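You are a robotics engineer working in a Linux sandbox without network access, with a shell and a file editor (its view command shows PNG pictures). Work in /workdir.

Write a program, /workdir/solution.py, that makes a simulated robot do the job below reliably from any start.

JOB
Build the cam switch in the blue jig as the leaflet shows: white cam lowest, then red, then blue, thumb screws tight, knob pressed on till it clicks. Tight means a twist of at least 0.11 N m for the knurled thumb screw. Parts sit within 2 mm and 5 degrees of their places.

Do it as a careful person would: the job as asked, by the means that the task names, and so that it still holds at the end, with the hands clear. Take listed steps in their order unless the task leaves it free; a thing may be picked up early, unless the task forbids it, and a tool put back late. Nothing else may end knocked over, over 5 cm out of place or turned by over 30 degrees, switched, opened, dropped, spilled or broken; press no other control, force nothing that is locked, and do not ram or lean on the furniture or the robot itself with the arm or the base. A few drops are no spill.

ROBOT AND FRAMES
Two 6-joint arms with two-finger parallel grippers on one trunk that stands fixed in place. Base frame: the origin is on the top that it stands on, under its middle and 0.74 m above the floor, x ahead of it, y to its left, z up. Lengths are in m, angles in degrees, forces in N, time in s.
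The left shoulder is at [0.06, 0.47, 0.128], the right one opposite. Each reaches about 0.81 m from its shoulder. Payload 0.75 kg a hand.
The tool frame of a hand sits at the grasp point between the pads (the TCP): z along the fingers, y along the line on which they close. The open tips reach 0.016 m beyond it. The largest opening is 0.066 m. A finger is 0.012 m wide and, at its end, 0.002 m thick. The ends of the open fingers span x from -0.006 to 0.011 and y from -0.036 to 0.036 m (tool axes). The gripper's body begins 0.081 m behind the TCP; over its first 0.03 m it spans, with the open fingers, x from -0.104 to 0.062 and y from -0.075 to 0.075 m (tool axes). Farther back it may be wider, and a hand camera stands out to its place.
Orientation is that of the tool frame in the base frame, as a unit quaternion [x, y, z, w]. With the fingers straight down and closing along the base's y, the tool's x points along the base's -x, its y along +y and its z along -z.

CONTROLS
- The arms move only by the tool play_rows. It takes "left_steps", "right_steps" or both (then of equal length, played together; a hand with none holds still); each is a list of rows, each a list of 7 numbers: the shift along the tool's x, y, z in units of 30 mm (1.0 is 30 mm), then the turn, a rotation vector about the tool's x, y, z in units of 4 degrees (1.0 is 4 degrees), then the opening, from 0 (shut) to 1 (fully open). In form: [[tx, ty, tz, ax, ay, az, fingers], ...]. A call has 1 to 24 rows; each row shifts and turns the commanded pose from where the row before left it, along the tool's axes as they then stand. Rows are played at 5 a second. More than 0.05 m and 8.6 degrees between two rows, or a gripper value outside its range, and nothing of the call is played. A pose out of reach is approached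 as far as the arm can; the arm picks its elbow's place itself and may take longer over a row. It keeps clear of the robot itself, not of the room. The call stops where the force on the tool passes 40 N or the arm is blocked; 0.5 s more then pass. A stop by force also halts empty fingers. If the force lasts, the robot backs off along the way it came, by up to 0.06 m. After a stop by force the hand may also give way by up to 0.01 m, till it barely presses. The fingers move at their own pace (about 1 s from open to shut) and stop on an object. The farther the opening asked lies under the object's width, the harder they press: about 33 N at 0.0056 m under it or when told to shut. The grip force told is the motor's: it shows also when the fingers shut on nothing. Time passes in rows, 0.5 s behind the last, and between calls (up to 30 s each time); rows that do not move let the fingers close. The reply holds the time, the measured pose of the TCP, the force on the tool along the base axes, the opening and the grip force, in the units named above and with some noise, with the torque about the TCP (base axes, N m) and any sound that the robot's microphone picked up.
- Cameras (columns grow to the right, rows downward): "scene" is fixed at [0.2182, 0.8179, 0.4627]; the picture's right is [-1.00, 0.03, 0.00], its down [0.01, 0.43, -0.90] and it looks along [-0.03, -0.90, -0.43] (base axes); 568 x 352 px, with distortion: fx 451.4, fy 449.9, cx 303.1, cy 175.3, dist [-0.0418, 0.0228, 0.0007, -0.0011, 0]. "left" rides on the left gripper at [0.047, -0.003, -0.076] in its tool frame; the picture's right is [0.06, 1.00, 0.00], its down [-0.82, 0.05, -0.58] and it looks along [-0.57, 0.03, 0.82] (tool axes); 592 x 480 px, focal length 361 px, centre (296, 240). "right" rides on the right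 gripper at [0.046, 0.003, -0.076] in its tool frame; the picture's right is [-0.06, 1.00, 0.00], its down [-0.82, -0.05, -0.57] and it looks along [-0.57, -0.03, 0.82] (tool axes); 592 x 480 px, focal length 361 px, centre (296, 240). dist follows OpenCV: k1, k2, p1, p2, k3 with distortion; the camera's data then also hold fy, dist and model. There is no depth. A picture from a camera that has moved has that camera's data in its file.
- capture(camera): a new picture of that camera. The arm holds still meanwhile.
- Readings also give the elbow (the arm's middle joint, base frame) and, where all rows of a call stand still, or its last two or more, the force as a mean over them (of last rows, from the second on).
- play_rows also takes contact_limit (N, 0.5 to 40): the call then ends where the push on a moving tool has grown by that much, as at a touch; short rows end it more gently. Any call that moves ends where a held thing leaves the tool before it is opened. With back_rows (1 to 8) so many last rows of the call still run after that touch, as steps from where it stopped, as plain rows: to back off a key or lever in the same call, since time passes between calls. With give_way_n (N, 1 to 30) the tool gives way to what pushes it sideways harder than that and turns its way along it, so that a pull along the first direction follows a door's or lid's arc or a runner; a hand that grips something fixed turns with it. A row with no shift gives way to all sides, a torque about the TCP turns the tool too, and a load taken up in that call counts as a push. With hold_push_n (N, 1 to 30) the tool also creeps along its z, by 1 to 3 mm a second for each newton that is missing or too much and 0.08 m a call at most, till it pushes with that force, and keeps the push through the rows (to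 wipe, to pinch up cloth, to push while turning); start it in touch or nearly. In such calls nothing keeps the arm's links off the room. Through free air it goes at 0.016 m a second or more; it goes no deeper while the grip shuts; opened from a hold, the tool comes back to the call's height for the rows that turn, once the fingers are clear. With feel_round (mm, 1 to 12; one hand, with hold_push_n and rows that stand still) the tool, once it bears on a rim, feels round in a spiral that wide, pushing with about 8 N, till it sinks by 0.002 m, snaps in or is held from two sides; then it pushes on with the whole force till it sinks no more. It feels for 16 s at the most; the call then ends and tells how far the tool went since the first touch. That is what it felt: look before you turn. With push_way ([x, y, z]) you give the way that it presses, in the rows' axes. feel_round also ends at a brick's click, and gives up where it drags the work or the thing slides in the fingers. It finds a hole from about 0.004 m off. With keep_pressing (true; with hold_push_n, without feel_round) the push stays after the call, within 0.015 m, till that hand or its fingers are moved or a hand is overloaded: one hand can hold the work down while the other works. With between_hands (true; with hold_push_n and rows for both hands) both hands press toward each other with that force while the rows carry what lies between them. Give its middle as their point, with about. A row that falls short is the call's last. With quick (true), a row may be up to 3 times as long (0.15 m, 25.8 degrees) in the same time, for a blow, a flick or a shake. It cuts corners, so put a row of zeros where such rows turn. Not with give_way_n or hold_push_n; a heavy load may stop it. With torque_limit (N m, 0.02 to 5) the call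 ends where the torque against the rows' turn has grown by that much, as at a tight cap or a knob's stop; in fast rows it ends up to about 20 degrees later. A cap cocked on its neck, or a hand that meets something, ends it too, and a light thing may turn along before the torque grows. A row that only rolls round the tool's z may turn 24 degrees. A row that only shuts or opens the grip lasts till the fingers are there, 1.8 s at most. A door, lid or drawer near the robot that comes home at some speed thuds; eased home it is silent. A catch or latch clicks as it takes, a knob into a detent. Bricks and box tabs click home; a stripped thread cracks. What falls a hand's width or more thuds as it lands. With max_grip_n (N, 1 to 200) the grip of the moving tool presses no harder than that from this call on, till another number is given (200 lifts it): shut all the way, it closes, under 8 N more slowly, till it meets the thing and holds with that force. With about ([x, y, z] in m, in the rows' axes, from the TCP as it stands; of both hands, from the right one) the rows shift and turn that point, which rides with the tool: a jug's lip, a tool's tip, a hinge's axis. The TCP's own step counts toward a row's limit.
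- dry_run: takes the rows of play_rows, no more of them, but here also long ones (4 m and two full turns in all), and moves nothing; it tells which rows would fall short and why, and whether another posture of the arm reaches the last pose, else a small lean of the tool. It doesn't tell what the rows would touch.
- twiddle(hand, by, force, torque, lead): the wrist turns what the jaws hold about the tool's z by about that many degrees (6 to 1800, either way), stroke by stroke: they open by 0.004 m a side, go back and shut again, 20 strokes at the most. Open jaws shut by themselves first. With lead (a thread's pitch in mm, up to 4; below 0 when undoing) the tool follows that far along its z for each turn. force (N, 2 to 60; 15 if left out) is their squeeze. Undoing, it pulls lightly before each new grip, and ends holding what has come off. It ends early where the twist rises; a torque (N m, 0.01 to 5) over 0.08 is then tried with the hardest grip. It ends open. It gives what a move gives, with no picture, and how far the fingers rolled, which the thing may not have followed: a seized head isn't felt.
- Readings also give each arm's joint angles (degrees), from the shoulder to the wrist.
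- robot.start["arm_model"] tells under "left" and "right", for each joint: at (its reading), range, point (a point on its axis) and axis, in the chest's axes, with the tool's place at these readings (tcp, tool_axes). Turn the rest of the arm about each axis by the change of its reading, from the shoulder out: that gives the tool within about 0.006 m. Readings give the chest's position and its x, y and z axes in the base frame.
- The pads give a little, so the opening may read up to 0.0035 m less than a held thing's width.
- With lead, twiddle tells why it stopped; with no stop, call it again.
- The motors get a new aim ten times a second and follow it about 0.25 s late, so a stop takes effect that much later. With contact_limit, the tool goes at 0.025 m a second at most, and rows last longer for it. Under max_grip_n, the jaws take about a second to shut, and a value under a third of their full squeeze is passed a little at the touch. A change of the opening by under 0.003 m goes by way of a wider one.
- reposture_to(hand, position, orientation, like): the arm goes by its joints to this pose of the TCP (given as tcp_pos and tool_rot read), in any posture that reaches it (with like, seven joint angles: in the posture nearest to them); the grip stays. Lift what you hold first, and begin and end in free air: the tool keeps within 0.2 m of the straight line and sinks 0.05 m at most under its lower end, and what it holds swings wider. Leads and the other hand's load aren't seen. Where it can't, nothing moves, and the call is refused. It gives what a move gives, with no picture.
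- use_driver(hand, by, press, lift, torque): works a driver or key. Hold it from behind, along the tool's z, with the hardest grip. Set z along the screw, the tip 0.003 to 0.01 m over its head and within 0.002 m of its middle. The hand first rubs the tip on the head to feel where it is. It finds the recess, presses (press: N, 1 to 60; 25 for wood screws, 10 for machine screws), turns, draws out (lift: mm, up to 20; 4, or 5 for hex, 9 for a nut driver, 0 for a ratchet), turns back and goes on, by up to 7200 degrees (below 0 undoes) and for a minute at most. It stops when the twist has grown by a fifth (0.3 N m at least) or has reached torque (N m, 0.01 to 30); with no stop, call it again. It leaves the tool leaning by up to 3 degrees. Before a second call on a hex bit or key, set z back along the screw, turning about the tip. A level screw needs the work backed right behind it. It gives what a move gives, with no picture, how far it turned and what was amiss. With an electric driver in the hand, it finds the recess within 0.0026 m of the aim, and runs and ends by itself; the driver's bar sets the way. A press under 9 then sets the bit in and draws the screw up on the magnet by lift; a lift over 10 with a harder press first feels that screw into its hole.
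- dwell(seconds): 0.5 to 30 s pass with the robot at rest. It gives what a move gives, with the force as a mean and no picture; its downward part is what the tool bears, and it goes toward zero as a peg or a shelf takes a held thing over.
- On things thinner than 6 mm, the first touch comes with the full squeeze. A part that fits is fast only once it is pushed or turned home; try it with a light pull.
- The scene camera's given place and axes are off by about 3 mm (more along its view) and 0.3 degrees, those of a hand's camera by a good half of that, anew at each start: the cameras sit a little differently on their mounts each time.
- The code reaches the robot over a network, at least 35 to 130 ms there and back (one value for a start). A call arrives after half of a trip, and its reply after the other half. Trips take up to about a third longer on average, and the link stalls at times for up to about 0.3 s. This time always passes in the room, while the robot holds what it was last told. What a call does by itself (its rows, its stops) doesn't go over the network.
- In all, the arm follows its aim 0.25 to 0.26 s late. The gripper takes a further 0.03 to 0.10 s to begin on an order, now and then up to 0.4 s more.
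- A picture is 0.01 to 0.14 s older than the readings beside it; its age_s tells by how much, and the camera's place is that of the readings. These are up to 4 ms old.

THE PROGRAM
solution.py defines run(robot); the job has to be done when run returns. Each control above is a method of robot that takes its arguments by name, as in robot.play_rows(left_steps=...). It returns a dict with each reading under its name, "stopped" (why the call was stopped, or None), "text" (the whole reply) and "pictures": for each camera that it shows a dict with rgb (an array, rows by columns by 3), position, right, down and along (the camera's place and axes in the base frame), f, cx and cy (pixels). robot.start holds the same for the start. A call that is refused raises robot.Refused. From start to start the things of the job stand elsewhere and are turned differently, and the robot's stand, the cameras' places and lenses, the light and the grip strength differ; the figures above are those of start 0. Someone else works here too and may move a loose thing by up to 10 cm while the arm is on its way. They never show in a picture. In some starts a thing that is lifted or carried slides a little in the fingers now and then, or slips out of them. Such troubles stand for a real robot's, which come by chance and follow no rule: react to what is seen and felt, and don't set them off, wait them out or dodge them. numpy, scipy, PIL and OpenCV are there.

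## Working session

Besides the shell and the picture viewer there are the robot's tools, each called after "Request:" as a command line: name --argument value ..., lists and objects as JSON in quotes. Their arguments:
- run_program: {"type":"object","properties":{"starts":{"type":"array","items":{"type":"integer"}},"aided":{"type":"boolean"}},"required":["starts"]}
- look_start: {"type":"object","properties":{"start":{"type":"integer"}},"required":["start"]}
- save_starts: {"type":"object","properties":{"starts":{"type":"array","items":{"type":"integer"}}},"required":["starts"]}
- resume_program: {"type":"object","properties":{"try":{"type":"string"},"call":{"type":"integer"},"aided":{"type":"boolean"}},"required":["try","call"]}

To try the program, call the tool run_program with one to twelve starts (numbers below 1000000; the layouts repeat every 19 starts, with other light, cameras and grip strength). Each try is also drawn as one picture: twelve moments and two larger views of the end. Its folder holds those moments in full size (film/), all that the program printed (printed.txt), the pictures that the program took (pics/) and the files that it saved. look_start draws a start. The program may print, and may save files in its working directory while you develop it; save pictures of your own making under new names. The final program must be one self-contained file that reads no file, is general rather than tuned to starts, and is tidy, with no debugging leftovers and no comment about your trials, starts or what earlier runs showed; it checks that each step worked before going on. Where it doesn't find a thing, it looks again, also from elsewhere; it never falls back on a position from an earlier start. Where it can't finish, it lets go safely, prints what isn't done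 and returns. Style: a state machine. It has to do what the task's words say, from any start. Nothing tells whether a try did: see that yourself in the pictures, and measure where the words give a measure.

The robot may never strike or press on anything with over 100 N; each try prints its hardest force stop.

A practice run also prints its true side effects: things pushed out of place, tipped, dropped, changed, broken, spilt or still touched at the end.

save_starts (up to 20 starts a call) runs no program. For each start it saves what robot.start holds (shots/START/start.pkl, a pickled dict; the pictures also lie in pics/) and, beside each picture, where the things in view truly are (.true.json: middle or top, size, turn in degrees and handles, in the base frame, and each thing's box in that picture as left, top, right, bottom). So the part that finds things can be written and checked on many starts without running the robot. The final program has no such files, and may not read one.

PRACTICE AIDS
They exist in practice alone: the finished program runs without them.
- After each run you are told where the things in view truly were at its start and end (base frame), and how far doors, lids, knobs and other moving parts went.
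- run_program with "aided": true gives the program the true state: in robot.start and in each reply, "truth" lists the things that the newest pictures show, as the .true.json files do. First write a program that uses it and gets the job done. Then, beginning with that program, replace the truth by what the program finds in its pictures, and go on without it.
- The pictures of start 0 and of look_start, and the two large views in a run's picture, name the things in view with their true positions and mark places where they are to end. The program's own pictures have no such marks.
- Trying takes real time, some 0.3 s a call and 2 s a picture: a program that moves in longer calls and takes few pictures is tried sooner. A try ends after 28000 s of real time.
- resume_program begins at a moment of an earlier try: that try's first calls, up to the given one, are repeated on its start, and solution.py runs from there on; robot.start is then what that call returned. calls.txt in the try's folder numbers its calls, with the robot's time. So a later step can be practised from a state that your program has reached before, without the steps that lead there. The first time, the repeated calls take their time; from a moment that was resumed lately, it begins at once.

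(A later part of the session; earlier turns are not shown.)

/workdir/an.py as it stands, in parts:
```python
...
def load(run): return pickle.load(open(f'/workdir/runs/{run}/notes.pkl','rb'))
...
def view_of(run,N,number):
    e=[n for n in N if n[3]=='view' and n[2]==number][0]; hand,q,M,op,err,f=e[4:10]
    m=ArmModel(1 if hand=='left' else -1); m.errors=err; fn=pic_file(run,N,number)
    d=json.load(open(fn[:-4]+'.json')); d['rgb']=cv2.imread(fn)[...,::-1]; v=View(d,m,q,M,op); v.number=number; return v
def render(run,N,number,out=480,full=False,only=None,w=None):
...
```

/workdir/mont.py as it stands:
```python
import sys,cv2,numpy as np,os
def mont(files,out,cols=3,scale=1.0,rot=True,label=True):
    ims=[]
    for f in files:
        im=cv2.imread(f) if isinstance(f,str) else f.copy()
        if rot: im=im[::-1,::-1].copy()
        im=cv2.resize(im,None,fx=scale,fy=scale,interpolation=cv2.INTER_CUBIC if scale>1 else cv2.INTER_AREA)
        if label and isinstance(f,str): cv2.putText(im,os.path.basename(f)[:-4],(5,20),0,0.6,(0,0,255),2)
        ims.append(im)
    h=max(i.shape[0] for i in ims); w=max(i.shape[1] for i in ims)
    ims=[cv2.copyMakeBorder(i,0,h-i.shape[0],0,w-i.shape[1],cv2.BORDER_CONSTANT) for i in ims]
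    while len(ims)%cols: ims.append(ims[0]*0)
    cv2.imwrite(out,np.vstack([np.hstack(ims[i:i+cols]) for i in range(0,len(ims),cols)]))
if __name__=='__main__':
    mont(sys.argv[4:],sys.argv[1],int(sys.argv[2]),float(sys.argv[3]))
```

View /workdir/v/a.png

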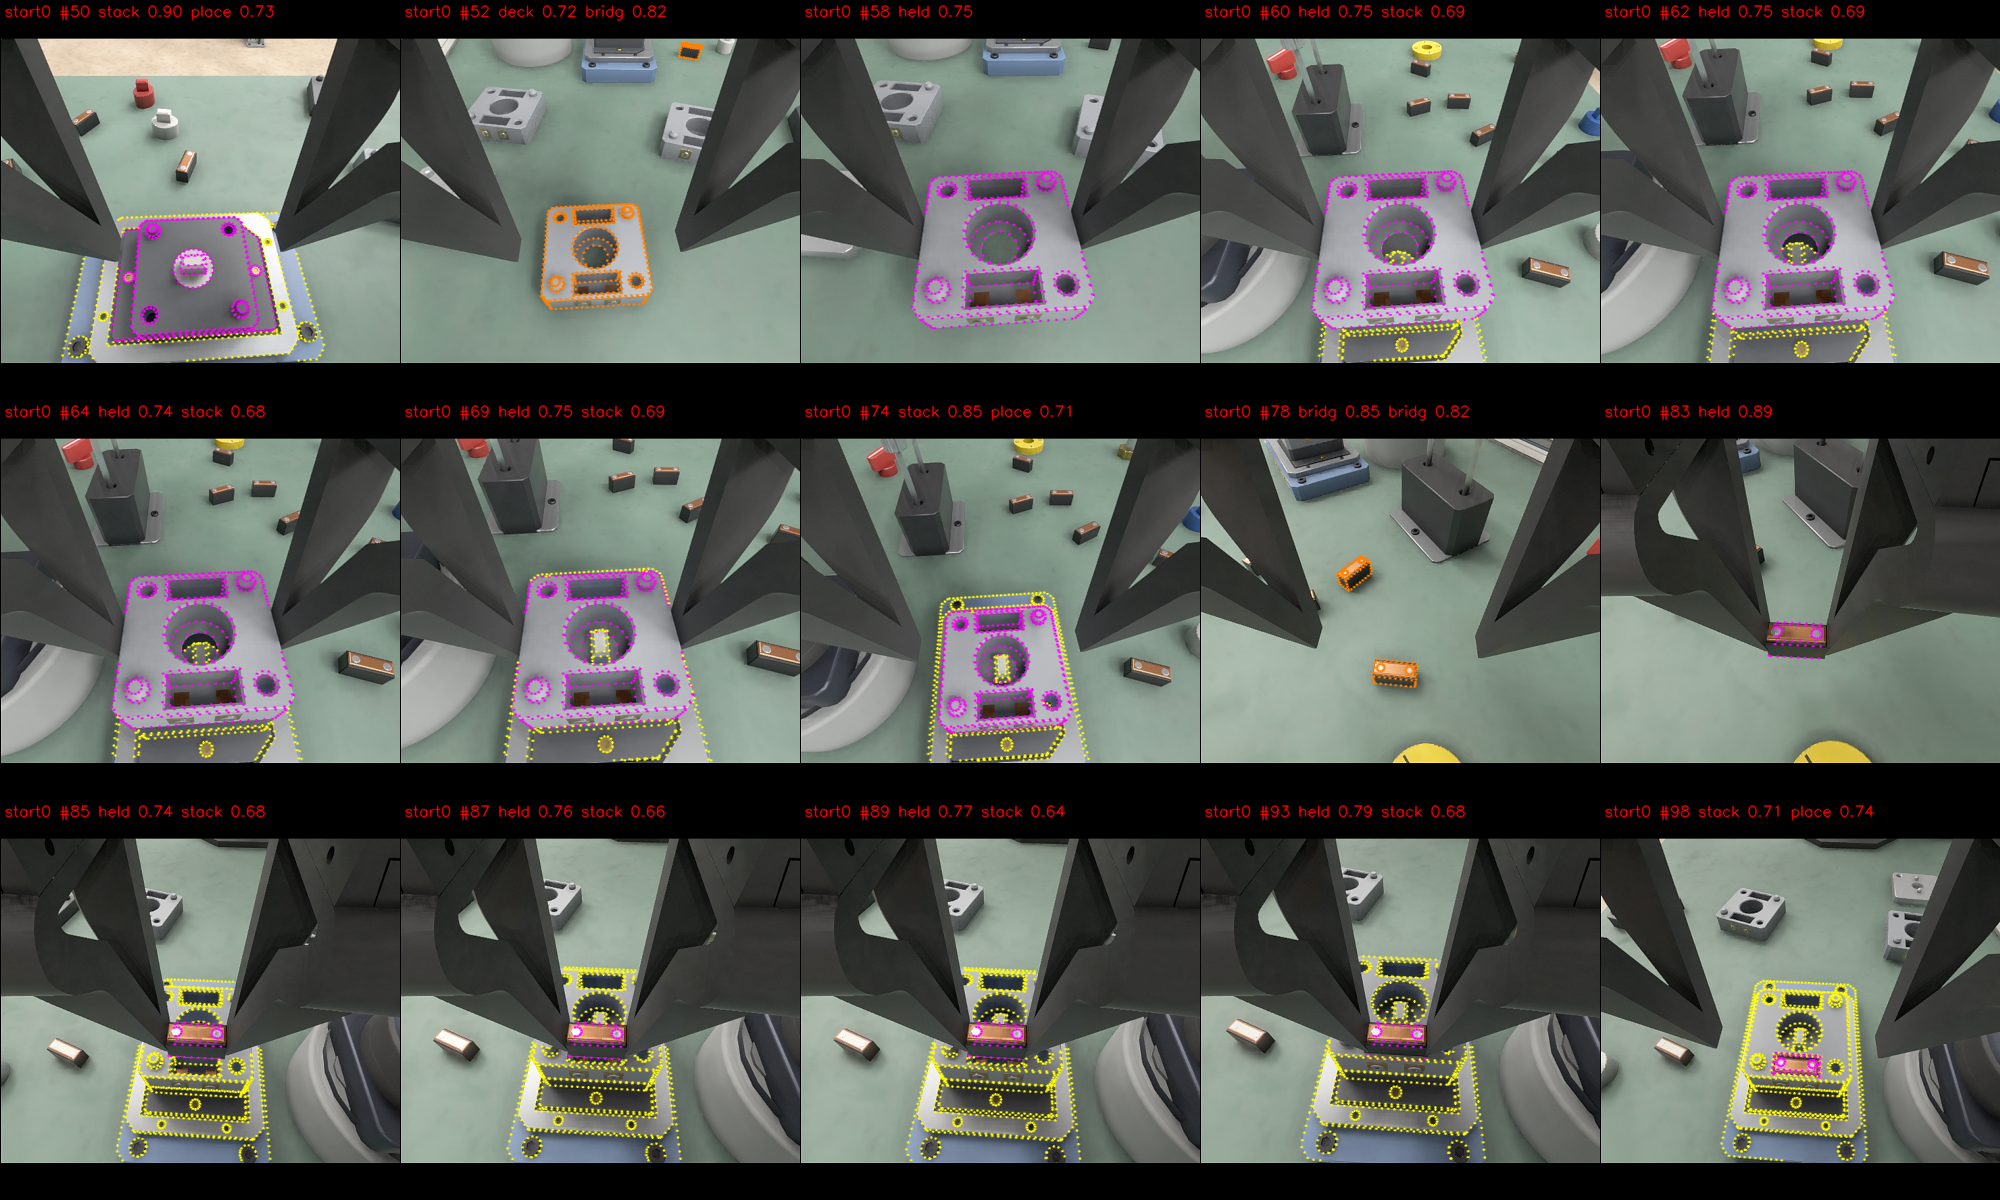

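```bash
cd /workdir; python - <<'E'
from an import *
np.set_printoptions(precision=2)
ims=[]
for run in ('013_start0','013_start18','013_start9'):
    N,C=load(run); nums=[n[2] for n in N if n[3]=='view']
    ims+=[render(run,N,nums[-3],w=150,only=('held',)),render(run,N,nums[-2],w=150,only=('held',)),render(run,N,nums[-1],w=130,only=('placed',))]
    v=view_of(run,N,nums[-1]); ims.append(render(run,N,nums[-1],w=130,only=('placed','stack')))
mont(ims,'v/a.png',4,rot=False)
N,C=load('013_start18')
for n in N:
    if n[3]=='step' and n[1]==1: q,t,c,q2,w=n[5:10]; print('want',np.degrees(t-q),'got',np.degrees(q2-q),'lag',np.degrees(q2-c))
for n in N:
    if n[3]=='map': print([np.degrees(x[1]) for x in n[7]])
E
```

```text
want [-0.25  1.8  -3.17  0.43  2.98 -0.43] got [-0.13  1.79 -2.65  0.45  2.62 -0.4 ] lag [ 0.2   0.21  1.21 -0.16 -0.45  0.23]
want [ 0.    0.    0.   -0.3  -0.25  0.  ] got [ 0.01  0.01 -0.07 -0.19 -0.28 -0.05] lag [-0.    0.69  0.29  0.28  0.13 -0.01]
want [ 0.    0.    0.   -0.13  0.09  0.  ] got [-0.01  0.02 -0.02 -0.18 -0.01  0.01] lag [-0.02  0.7   0.34  0.11 -0.19  0.05]
want [0.   0.   0.   0.09 0.12 0.  ] got [ 0.    0.01  0.02  0.   -0.    0.  ] lag [-0.01  0.69  0.37 -0.26 -0.29  0.04]
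want [0.   0.   0.   0.08 0.1  0.  ] got [ 0.   -0.02  0.07  0.   -0.03  0.  ] lag [-0.    0.66  0.43 -0.33 -0.36  0.04]
want [ 0.   -1.12  1.98  0.1  -1.89  0.  ] got [ 0.01 -0.5   2.11  0.2  -2.18 -0.01] lag [ 0.    1.76  0.16 -0.08 -0.14  0.03]
want [ 0.    0.    0.   -0.12  0.12  0.  ] got [ 0.01 -0.04  0.09  0.   -0.11  0.  ] lag [-0.    0.64  0.45  0.29 -0.32  0.04]
want [ 0.    0.    0.   -0.14  0.13  0.  ] got [ 0.1  -0.03  0.03 -0.26 -0.01  0.18] lag [ 0.09  0.65  0.39  0.14 -0.38  0.22]
want [ 0.    0.    0.   -0.13  0.11  0.  ] got [ 0.    0.04 -0.13 -0.    0.18  0.  ] lag [-0.01  0.72  0.22  0.29 -0.18  0.04]
want [ 0.    0.    0.   -0.13  0.07  0.  ] got [ 0.    0.02 -0.06  0.    0.06 -0.  ] lag [-0.01  0.7   0.3   0.39 -0.1   0.04]
want [ 0.    0.    0.   -0.13  0.08  0.  ] got [ 0.02  0.02 -0.04 -0.06  0.06  0.02] lag [ 0.01  0.7   0.32  0.37 -0.11  0.06]
want [ 0.    0.    0.   -0.13  0.    0.  ] got [ 0.05  0.   -0.   -0.11 -0.    0.09] lag [0.04 0.68 0.35 0.32 0.03 0.13]
want [ 0.    0.    0.   -0.14  0.    0.  ] got [-0.   -0.01  0.04  0.   -0.05  0.  ] lag [-0.01  0.67  0.39  0.31 -0.02  0.04]
[array([[-0.12,  0.01,  0.02, -0.17, -0.22, -0.16],
       [ 0.09,  1.09,  0.72,  0.19,  0.13,  0.2 ]]), array([[-0.19,  0.11, -0.01, -0.14, -0.21, -0.21],
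       [ 0.17,  1.08,  0.68,  0.21,  0.17,  0.17]])]
[array([[-0.12,  0.01,  0.02, -0.17, -0.22, -0.16],
       [ 0.09,  1.09,  0.72,  0.19,  0.13,  0.2 ]]), array([[-0.15,  0.16,  0.05, -0.23, -0.29, -0.25],
       [ 0.12,  1.41,  0.85,  0.21,  0.15,  0.16]])]
[array([[-0.1 ,  0.21,  0.03, -0.17,  0.01, -0.12],
       [ 0.08,  1.15,  0.59,  0.17,  0.15,  0.2 ]]), array([[-0.15,  0.16,  0.05, -0.23, -0.29, -0.25],
       [ 0.1 ,  1.29,  0.91,  0.21,  0.1 ,  0.16]])]
[array([[-0.11,  0.2 ,  0.03, -0.17,  0.01, -0.14],
       [ 0.08,  1.15,  0.65,  0.17,  0.15,  0.2 ]]), array([[-0.15,  0.24,  0.17, -0.21, -0.34, -0.3 ],
       [ 0.1 ,  1.23,  0.99,  0.21, -0.02,  0.12]])]
```

View /workdir/v/a.png

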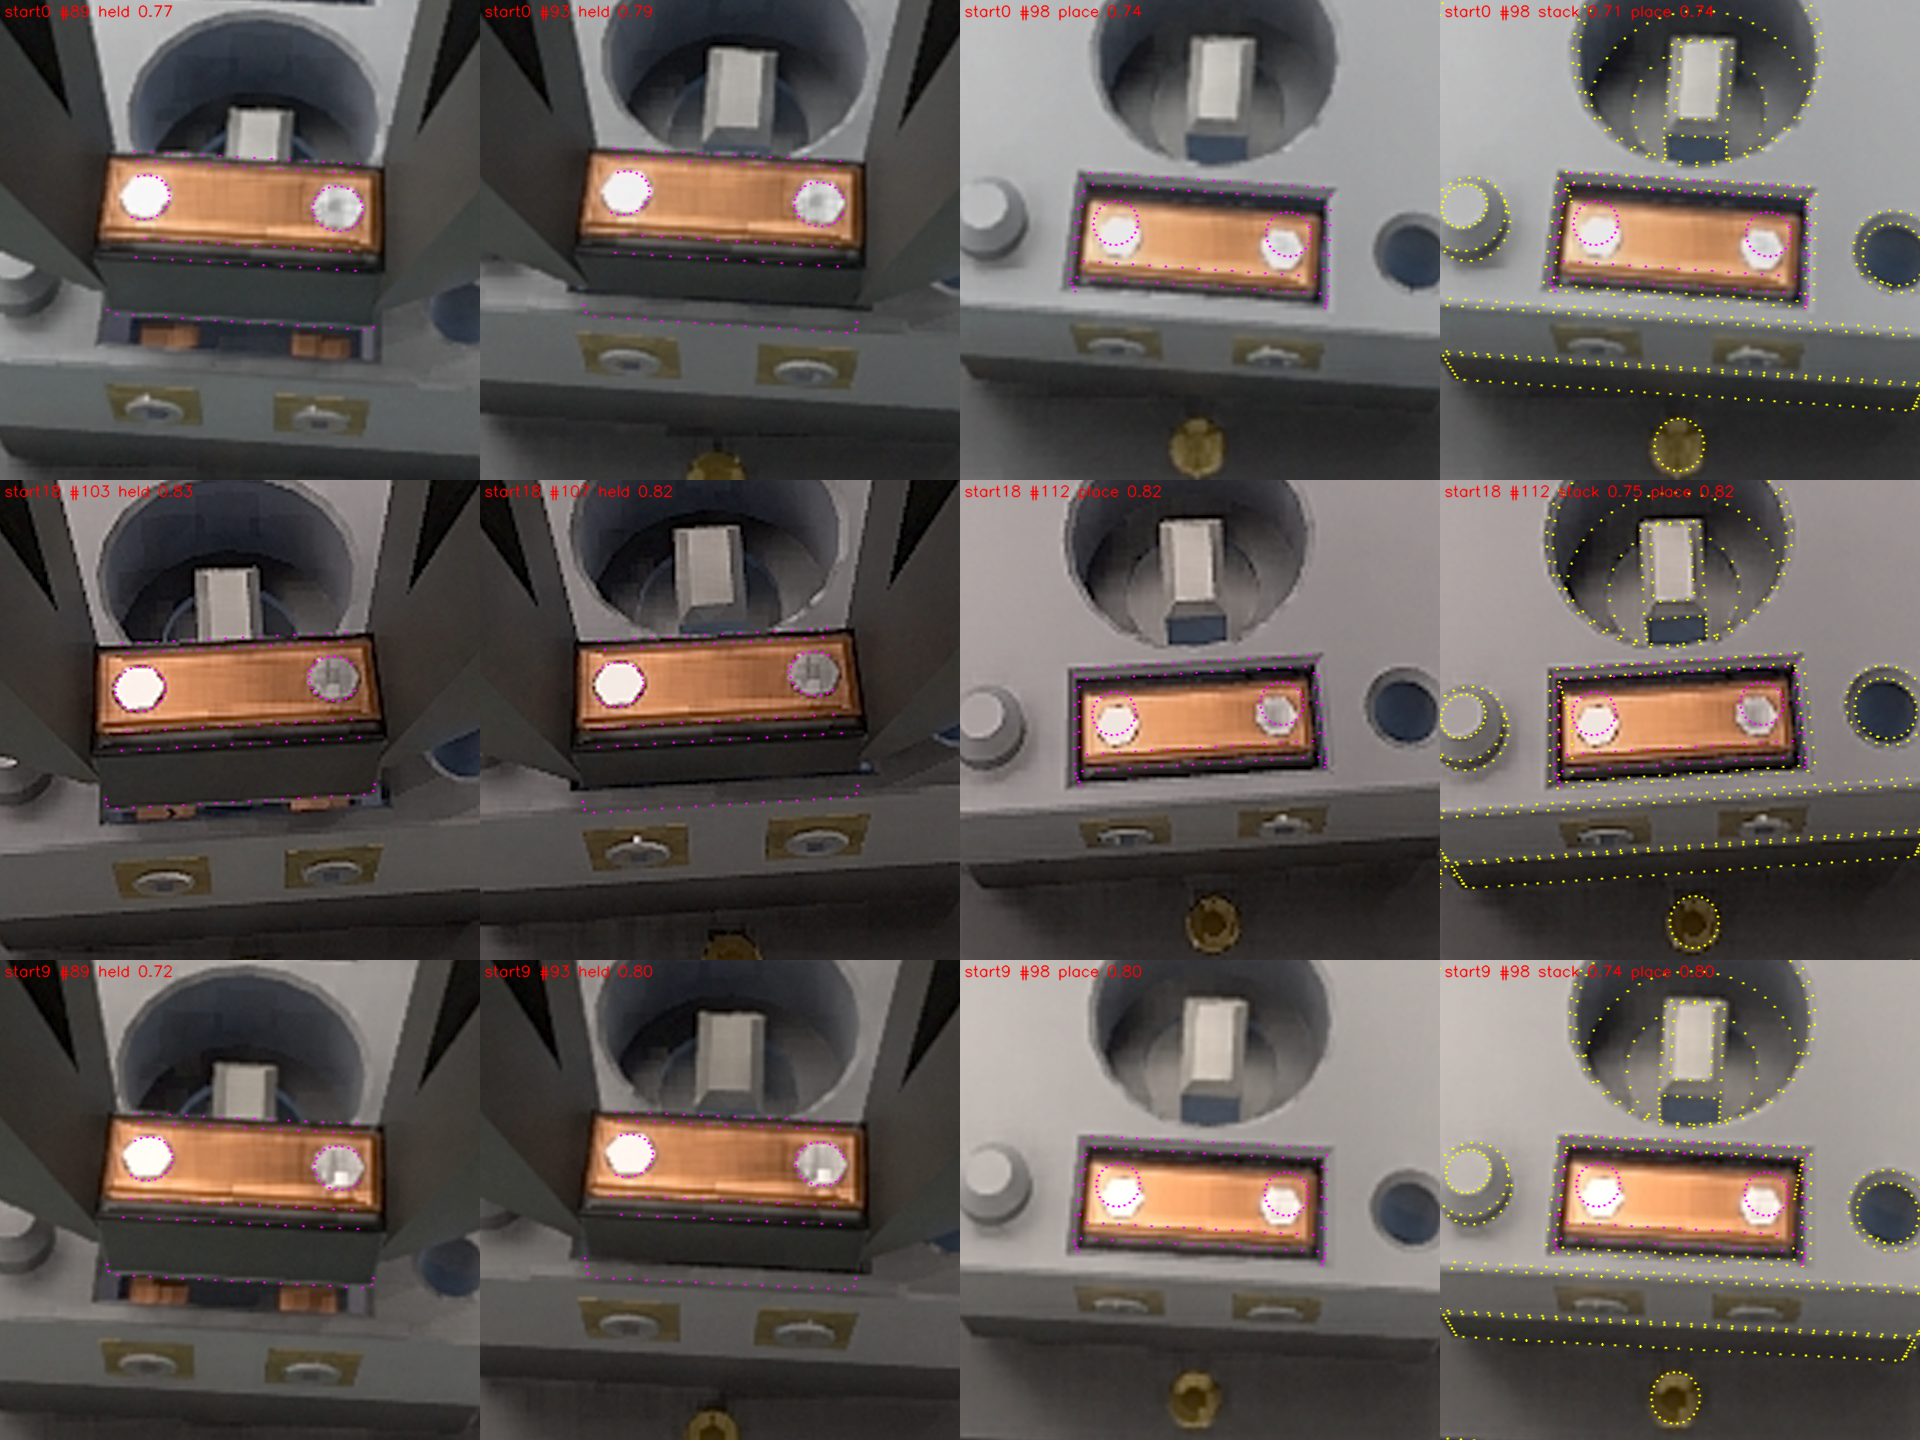

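```bash
cd /workdir && ls && wc -l src/*.py && cat build.py
```

```text
_a.py
_b.py
an.py
build.py
crop.py
dev.py
exp
mont.py
pics
plot.py
pmodels.py
runs
shapefit.py
shots
solution.py
src
start0
tools.py
v
  212 src/arm.py
  131 src/bench.py
   26 src/devtools.py
  124 src/find.py
  182 src/geom.py
  324 src/job.py
   39 src/kin.py
   74 src/model.py
   95 src/parts.py
  129 src/room.py
  152 src/track.py
 1488 total
import sys,re
P=['geom','kin','model','track','parts','find','arm','room','bench','job']
s=''.join(open(f'/workdir/src/{p}.py').read() for p in P)
if sys.argv[1]=='final':
    s=''.join(l for l in s.splitlines(True) if not l.rstrip().endswith('#dev'))
else:
    s+=open('/workdir/src/devtools.py').read()+f'LIMIT={sys.argv[1]}\n'+'\n'.join(sys.argv[2:])+'\n'
open('/workdir/solution.py','w').write(s); compile(s,'solution.py','exec'); print(len(s.splitlines()),'lines')
```

```bash
cd /workdir && cat src/job.py
```

```text
# ---------------------------------------------------------------- the job

Plan = namedtuple('Plan', 'cost arm thing hold width opening seat')
SURVEY = [(25, 290, 25), (55, 370, 0), (85, 290, 0), (100, 170, 0), (55, 200, 10)]
HOVER = 45.0


def raised(place, by):
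    return pose((0, 0, by)) @ place


def crowding(room):
    """The cost of having only so many mm of room."""
    return 0.0 if room > 10 else 0.5 * (10 - room) + 4 * max(0, 4 - room) + 20 * max(0, 1 - room)


class Builder:
    """The state machine: each state does one thing, checks it and returns the next state."""

    def __init__(self, robot):
        self.link = Link(robot)
        self.arms = [Arm(self.link, hand) for hand in ('left', 'right')]
        self.bench = Bench([arm.model for arm in self.arms])
        self.plan = self.held = None
        self.attempts = 0

    def run(self):
        state = self.survey
        while state is not None:
            note_state(self, state)  #dev
            state = state()

    @property
    def step(self):
        return STEPS[len(self.bench.built)]

    # -- helpers

    def travel(self, arm, goal, without=None):
        if not arm.sure_of_aim:
            arm.regain_aim()
        points = hand_points(max(arm.opening(), arm.grip))
        if self.held is not None and arm is self.plan.arm:
            points = np.vstack([points, carry(self.held, SHAPES[self.step.name].points[::5])])
        path = route(arm, goal, points, self.bench.obstacles(without))
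        return path is not None and arm.follow(path, 40, 1)

    def park(self, arm):
        goal = hanging((290, 450 * arm.side, 200), 0)
        return np.linalg.norm((arm.tool() - goal)[:3, 3]) < 40 or self.travel(arm, goal)

    def plans(self, thing):
        """Ways to take a thing and to set it in its seat, cheapest first."""
        step, found = self.step, []
        around, built = self.bench.obstacles(thing), self.bench.obstacles(thing)[:len(MAST)]
        turns = {'foot': (0,), 'screw': range(0, 360, 45)}.get(step.name, (0, 180))
        for arm, grip, flip, tilt in product(self.arms, GRIPS[step.name], (0, 180), (0, 15, -15, 30, -30)):
            hold = hold_for(step.name, grip, flip, tilt)
            pick = thing.pose @ hold
            picking = [arm.model.joints(raised(pick, height)) for height in (0, HOVER + 20)]
            if any(joints is None for joints in picking) or (tilt and step.name == 'screw'):
                continue
            openings = [min(grip.width + spare, FULL_OPENING) for spare in (12, 7)]
            rooms = [crowding(clearance(carry(pick, hand_points(opening)), around)) + 3 * k for k, opening in enumerate(openings)]
            cost = grip.cost + abs(tilt) / 2 + min(rooms) + strain(picking[0]) + np.linalg.norm(pick[:3, 3] - arm.model.shoulder) / 40
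            cost += min(30, self.bench.ground.intrusion(carry(pick, hand_points(FULL_OPENING))) / 2)
            for turn in turns:
                seat = upright(step.seat, np.radians(turn))
                put = self.bench.jig @ seat @ hold
                putting = [arm.model.joints(raised(put, height)) for height in (0, step.mouth + 30)]
                if all(joints is not None for joints in putting):
                    extra = 2 * strain(putting[0]) + crowding(clearance(carry(put, hand_points(openings[1])), built))
                    found.append(Plan(cost + extra, arm, thing, hold, grip.width, openings[int(np.argmin(rooms))], seat))
        return sorted(found, key=lambda plan: plan.cost)

    def fit_held(self, view, blockers=()):
        """Brings the held part's pose in the hand up to date; tells whether it was seen."""
        members, guess = [(SHAPES[self.step.name], np.eye(4))], inverse(view.mount) @ self.held
        axes = np.kron(np.eye(2), self.held[:3, :3])
        prior = axes.T @ np.diag(1 / np.square([3, 0.5, 3, 0.012, 0.05, 0.03])) @ axes
        starts = [guess, slide(view, members, guess, 14)[1]]
        fit = max((fit_edges(view, members, guess, prior, blockers, (6, 3, 2), start) for start in starts), key=lambda fit: fit.score)
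        note_fit(view, 'held', members, fit, blockers, gap(guess, fit.place))  #dev
        if fit.score > 0.5:
            self.held = view.mount @ fit.place
        return fit.score > 0.5

    def sight_seat(self):
        """Looks at the held part and the stack together; the seat's pose as this arm reckons it, or None."""
        view = self.plan.arm.look()
        if not self.fit_held(view):
            return None
        stack = self.bench.find_stack(view, [(SHAPES[self.step.name], inverse(view.mount) @ self.held)])
        return None if stack is None else view.camera() @ stack @ self.plan.seat

    def holding(self):
        return abs(self.plan.arm.opening() + 1.5 - self.plan.width) < 3.5

    # -- states

    def survey(self):
        """Looks over the table with both hands' cameras."""
        views = []
        for arm in self.arms:
            arm.regain_aim()
            for angle, reach, turn in SURVEY:
                heading = -arm.side * np.radians(angle)
                position = arm.model.shoulder * (1, 1, 0) + (reach * np.cos(heading), reach * np.sin(heading), 190)
                arm.move(nudged(hanging(position, heading - arm.side * np.radians(turn)), [0, 0, 0, 0, 0.21, 0]), 45, 1)
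                views.append(arm.look())
        self.bench.find_jig(views)
        if self.bench.jig is None:
            return self.give_up
        for arm in self.arms:
            self.park(arm)
        for arm in self.arms:
            toward = self.bench.jig[:3, 3] - arm.model.shoulder
            self.travel(arm, hanging(self.bench.jig[:3, 3] + (0, 0, 165), np.arctan2(toward[1], toward[0])))
            views.append(arm.look())
            self.bench.find_jig(views[-1:])
            self.park(arm)
        for view in views:
            self.bench.take_in(view)
        self.bench.add_screws()
        return self.choose

    def choose(self):
        if len(self.bench.built) >= LIMIT: return self.finish  #dev
        if len(self.bench.built) == len(STEPS):
            return self.finish
        self.attempts += 1
        plans = [plan for thing in self.bench.named(self.step.name) for plan in self.plans(thing)[:1]]
        if not plans or self.attempts > 3:
            return self.give_up
        self.plan = min(plans, key=lambda plan: plan.cost)
        note_plan(self)  #dev
        for arm in self.arms:
            if arm is not self.plan.arm:
                self.park(arm)
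        return self.approach

    def approach(self):
        arm, thing = self.plan.arm, self.plan.thing
        arm.grip = FULL_OPENING
        back = pose((18 if thing.name in LARGE else 0, 0, 0))
        if not self.travel(arm, raised(thing.pose @ self.plan.hold @ back, HOVER)):
            return self.choose
        view = arm.look()
        if thing.name == 'screw':
            holder = self.bench.named('holder')[0]
            stand = best_fit(view, 'holder', [view.place(holder.pose)], 8, LYING)
            blockers = [(SHAPES['holder'], stand.place)]
            own = inverse(holder.pose) @ thing.pose
            members, guess = [(SHAPES['screw'], np.eye(4))], stand.place @ own
            fits = [fit_edges(view, members, guess, np.array([1, 1, 0.7, 0.04, 0.04, 1e-3]), blockers, (8, 4, 2), nudged(guess, [0, 0, 0, a, b, 0]))
                    for a, b in ((0, 0), (0.03, 0), (-0.03, 0), (0, 0.03), (0, -0.03))]
            fit = max(fits, key=lambda fit: fit.score)
            note_fit(view, 'holder', [(SHAPES['holder'], np.eye(4))], stand, (), 0)  #dev
            note_fit(view, 'screw', members, fit, blockers, gap(guess, fit.place))  #dev
            self.target = view.camera() @ fit.place
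            return self.grasp if fit.score > 0.5 else self.choose
        before = thing.pose
        fit = self.bench.take_in(view).get(thing)
        if fit is None or thing.name != self.step.name:
            return self.choose
        place = view.camera() @ fit.place
        self.target = levelled(place, place[2, 3])
        if abs(wrap(yaw_of(place) - yaw_of(before))) > np.pi / 2:
            if thing.name == 'foot':
                return self.choose
            self.target = self.target @ HALF_TURN
        return self.grasp

    def grasp(self):
        arm, plan = self.plan.arm, self.plan
        pick = self.target @ plan.hold
        depth = SHAPES[self.step.name].high[2] + TIP - plan.hold[2, 3]
        arm.grip = plan.opening
        above = raised(pick, min(depth, 14) + 3)
        if not arm.move(above, 12):
            return self.let_go
        arm.settle(above, within=1.3, turn=1.5, lean=1.2, tries=3)
        start = arm.joints()
        arm.sink(start, pick[2, 3], arc=0, pace=6)
        over = arm.tool()[2, 3] - pick[2, 3]
        if over > 1.2:
            arm.sink(start, pick[2, 3] - over, arc=0)
        held = inverse(arm.tool()) @ self.target
        nominal = inverse(plan.hold)
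        self.held = pose((held[0, 3], 0, held[2, 3]), nominal[:3, :3])
        arm.set_grip(0)
        note('grip', arm.opening(), arm.reading('gripper_force'), gap(nominal, held))  #dev
        if not self.holding():
            return self.let_go
        self.bench.things.remove(plan.thing)
        lift = 55 if self.step.name == 'screw' else 30
        arm.move(self.target @ pose((0, 0, lift)) @ inverse(self.target) @ arm.tool(), 12, 1)
        if not self.holding() or not self.fit_held(arm.look()):
            return self.give_up
        return self.bring

    def bring(self):
        arm = self.plan.arm
        over = raised(self.bench.jig @ self.plan.seat, self.step.mouth + 22)
        if not self.travel(arm, over @ inverse(self.held)) or not self.holding():
            return self.give_up
        seat = self.sight_seat()
        if seat is None:
            return self.give_up
        arm.poise(raised(seat, self.step.mouth - 1), self.held, 5)
        return self.align

    def align(self):
        arm = self.plan.arm
        for _ in range(4):
            seat = self.sight_seat()
            if seat is None or not self.holding():
                return self.give_up
            if self.step.name == 'screw':
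                seat = seat @ upright((0, 0, 0), yaw_of(inverse(seat) @ arm.tool() @ self.held))
            self.seat = seat
            goal = raised(seat, self.step.mouth - 1)
            miss = arm.miss(goal, self.held)[0]
            note('align', miss)  #dev
            if np.linalg.norm(miss[:2]) < 0.65 and abs(miss[5]) < 0.014 and np.linalg.norm(miss[3:5]) < 0.022:
                break
            arm.settle(goal, self.held)
        return self.insert

    def insert(self):
        arm, step = self.plan.arm, self.step
        start, level = arm.joints(), self.seat[2, 3]
        floor = {'bridge': 14.8 - (inverse(self.held) @ (0, 0, TIP, 1))[2], 'screw': 9}.get(step.name, 0)
        arc = (arm.tool() @ self.held)[2, 3] - level - step.mouth + 3
        for depth in np.linspace(step.mouth - 3, floor - 2.5, int((step.mouth - floor) / 5) + 2):
            arm.sink(start, level + depth, self.held, arc)
            height = (arm.tool() @ self.held)[2, 3] - level
            if height > depth + 4.5:
                break
        note('inserted', height, floor)  #dev
        self.sight_seat()  #dev
        if height > floor + 2.5:
            self.attempts += 1
            if self.attempts < 4:
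                arm.poise(raised(self.seat, step.mouth - 1), self.held, 5)
                return self.align
        return {'screw': self.tighten, 'knob': self.press}.get(step.name, self.release)

    def tighten(self):
        arm = self.plan.arm
        for _ in range(4):
            reply = self.link.call('twiddle', hand=arm.hand, by=1800, force=15, torque=0.16, lead=0.8)
            note('twiddle', {k: v for k, v in reply.items() if not k.startswith(('left_', 'right_', 'chest', 'pict', 'text'))}, (arm.tool() @ self.held)[2, 3])  #dev
            arm.aim, arm.sure_of_aim, arm.grip = arm.told_tool(), False, arm.opening()
            if 'twist' in reply['text']:
                break
        return self.release

    def press(self):
        arm = self.plan.arm
        reply = self.link.call('play_rows', **{f'{arm.hand}_steps': arm.rows([arm.aim] * 12)}, hold_push_n=25)
        note('press', {k: v for k, v in reply.items() if not k.startswith(('left_', 'right_', 'chest', 'pict', 'text'))}, (arm.tool() @ self.held)[2, 3])  #dev
        arm.aim, arm.sure_of_aim = arm.told_tool(), False
        return self.release

    def release(self):
        arm = self.plan.arm
        if arm.sure_of_aim:
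            arm.play(arm.aims([arm.command_for(arm.joints(), np.zeros(6))], 5))
        arm.set_grip(self.plan.width + 8)
        self.held = None
        arm.move(raised(arm.tool(), 22), 8)
        arm.grip = FULL_OPENING
        arm.move(raised(arm.tool(), 25), 6, 1)
        return self.check

    def check(self):
        view, name = self.plan.arm.look(), self.step.name
        members = [(SHAPES[name], np.eye(4))]
        stack = self.bench.find_stack(view, [(SHAPES[name], view.place(self.bench.jig @ self.plan.seat))])
        if stack is None:
            return self.give_up
        blockers = [(shape, stack @ place) for shape, place in self.bench.members()]
        guess = stack @ self.plan.seat
        fits = [fit_edges(view, members, guess, np.array([0.7, 0.7, 5, 0.03, 0.03, 0.08]), blockers, (5, 3, 2), raised_own(guess, by))
                for by in (0, 3, 6, 10, 14)]
        fit = max(fits, key=lambda fit: fit.score)
        off = gap(guess, fit.place)
        note_fit(view, 'placed', members, fit, blockers, off)  #dev
        if abs(off[2]) > 3 and name not in ('screw', 'knob'):
            return self.give_up
        self.bench.built.append((name, self.plan.seat))
        self.attempts = 0
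        return self.choose

    def let_go(self):
        arm = self.plan.arm
        arm.set_grip(self.plan.opening)
        self.held = None
        arm.move(raised(arm.tool(), HOVER), 10)
        return self.choose

    def give_up(self):
        print('Not done:', ', '.join(step.name for step in STEPS[len(self.bench.built):]))
        return None

    def finish(self):
        for arm in self.arms:
            self.park(arm)
        return None


def raised_own(place, by):
    return place @ pose((0, 0, by))


def strain(joints):
    """The cost of a posture: a wrist turned far from its middle."""
    return max(0.0, np.degrees(abs(joints[5])) - 45) / 15 + max(0.0, np.degrees(abs(joints[5])) - 140)


def run(robot):
    Builder(robot).run()
```

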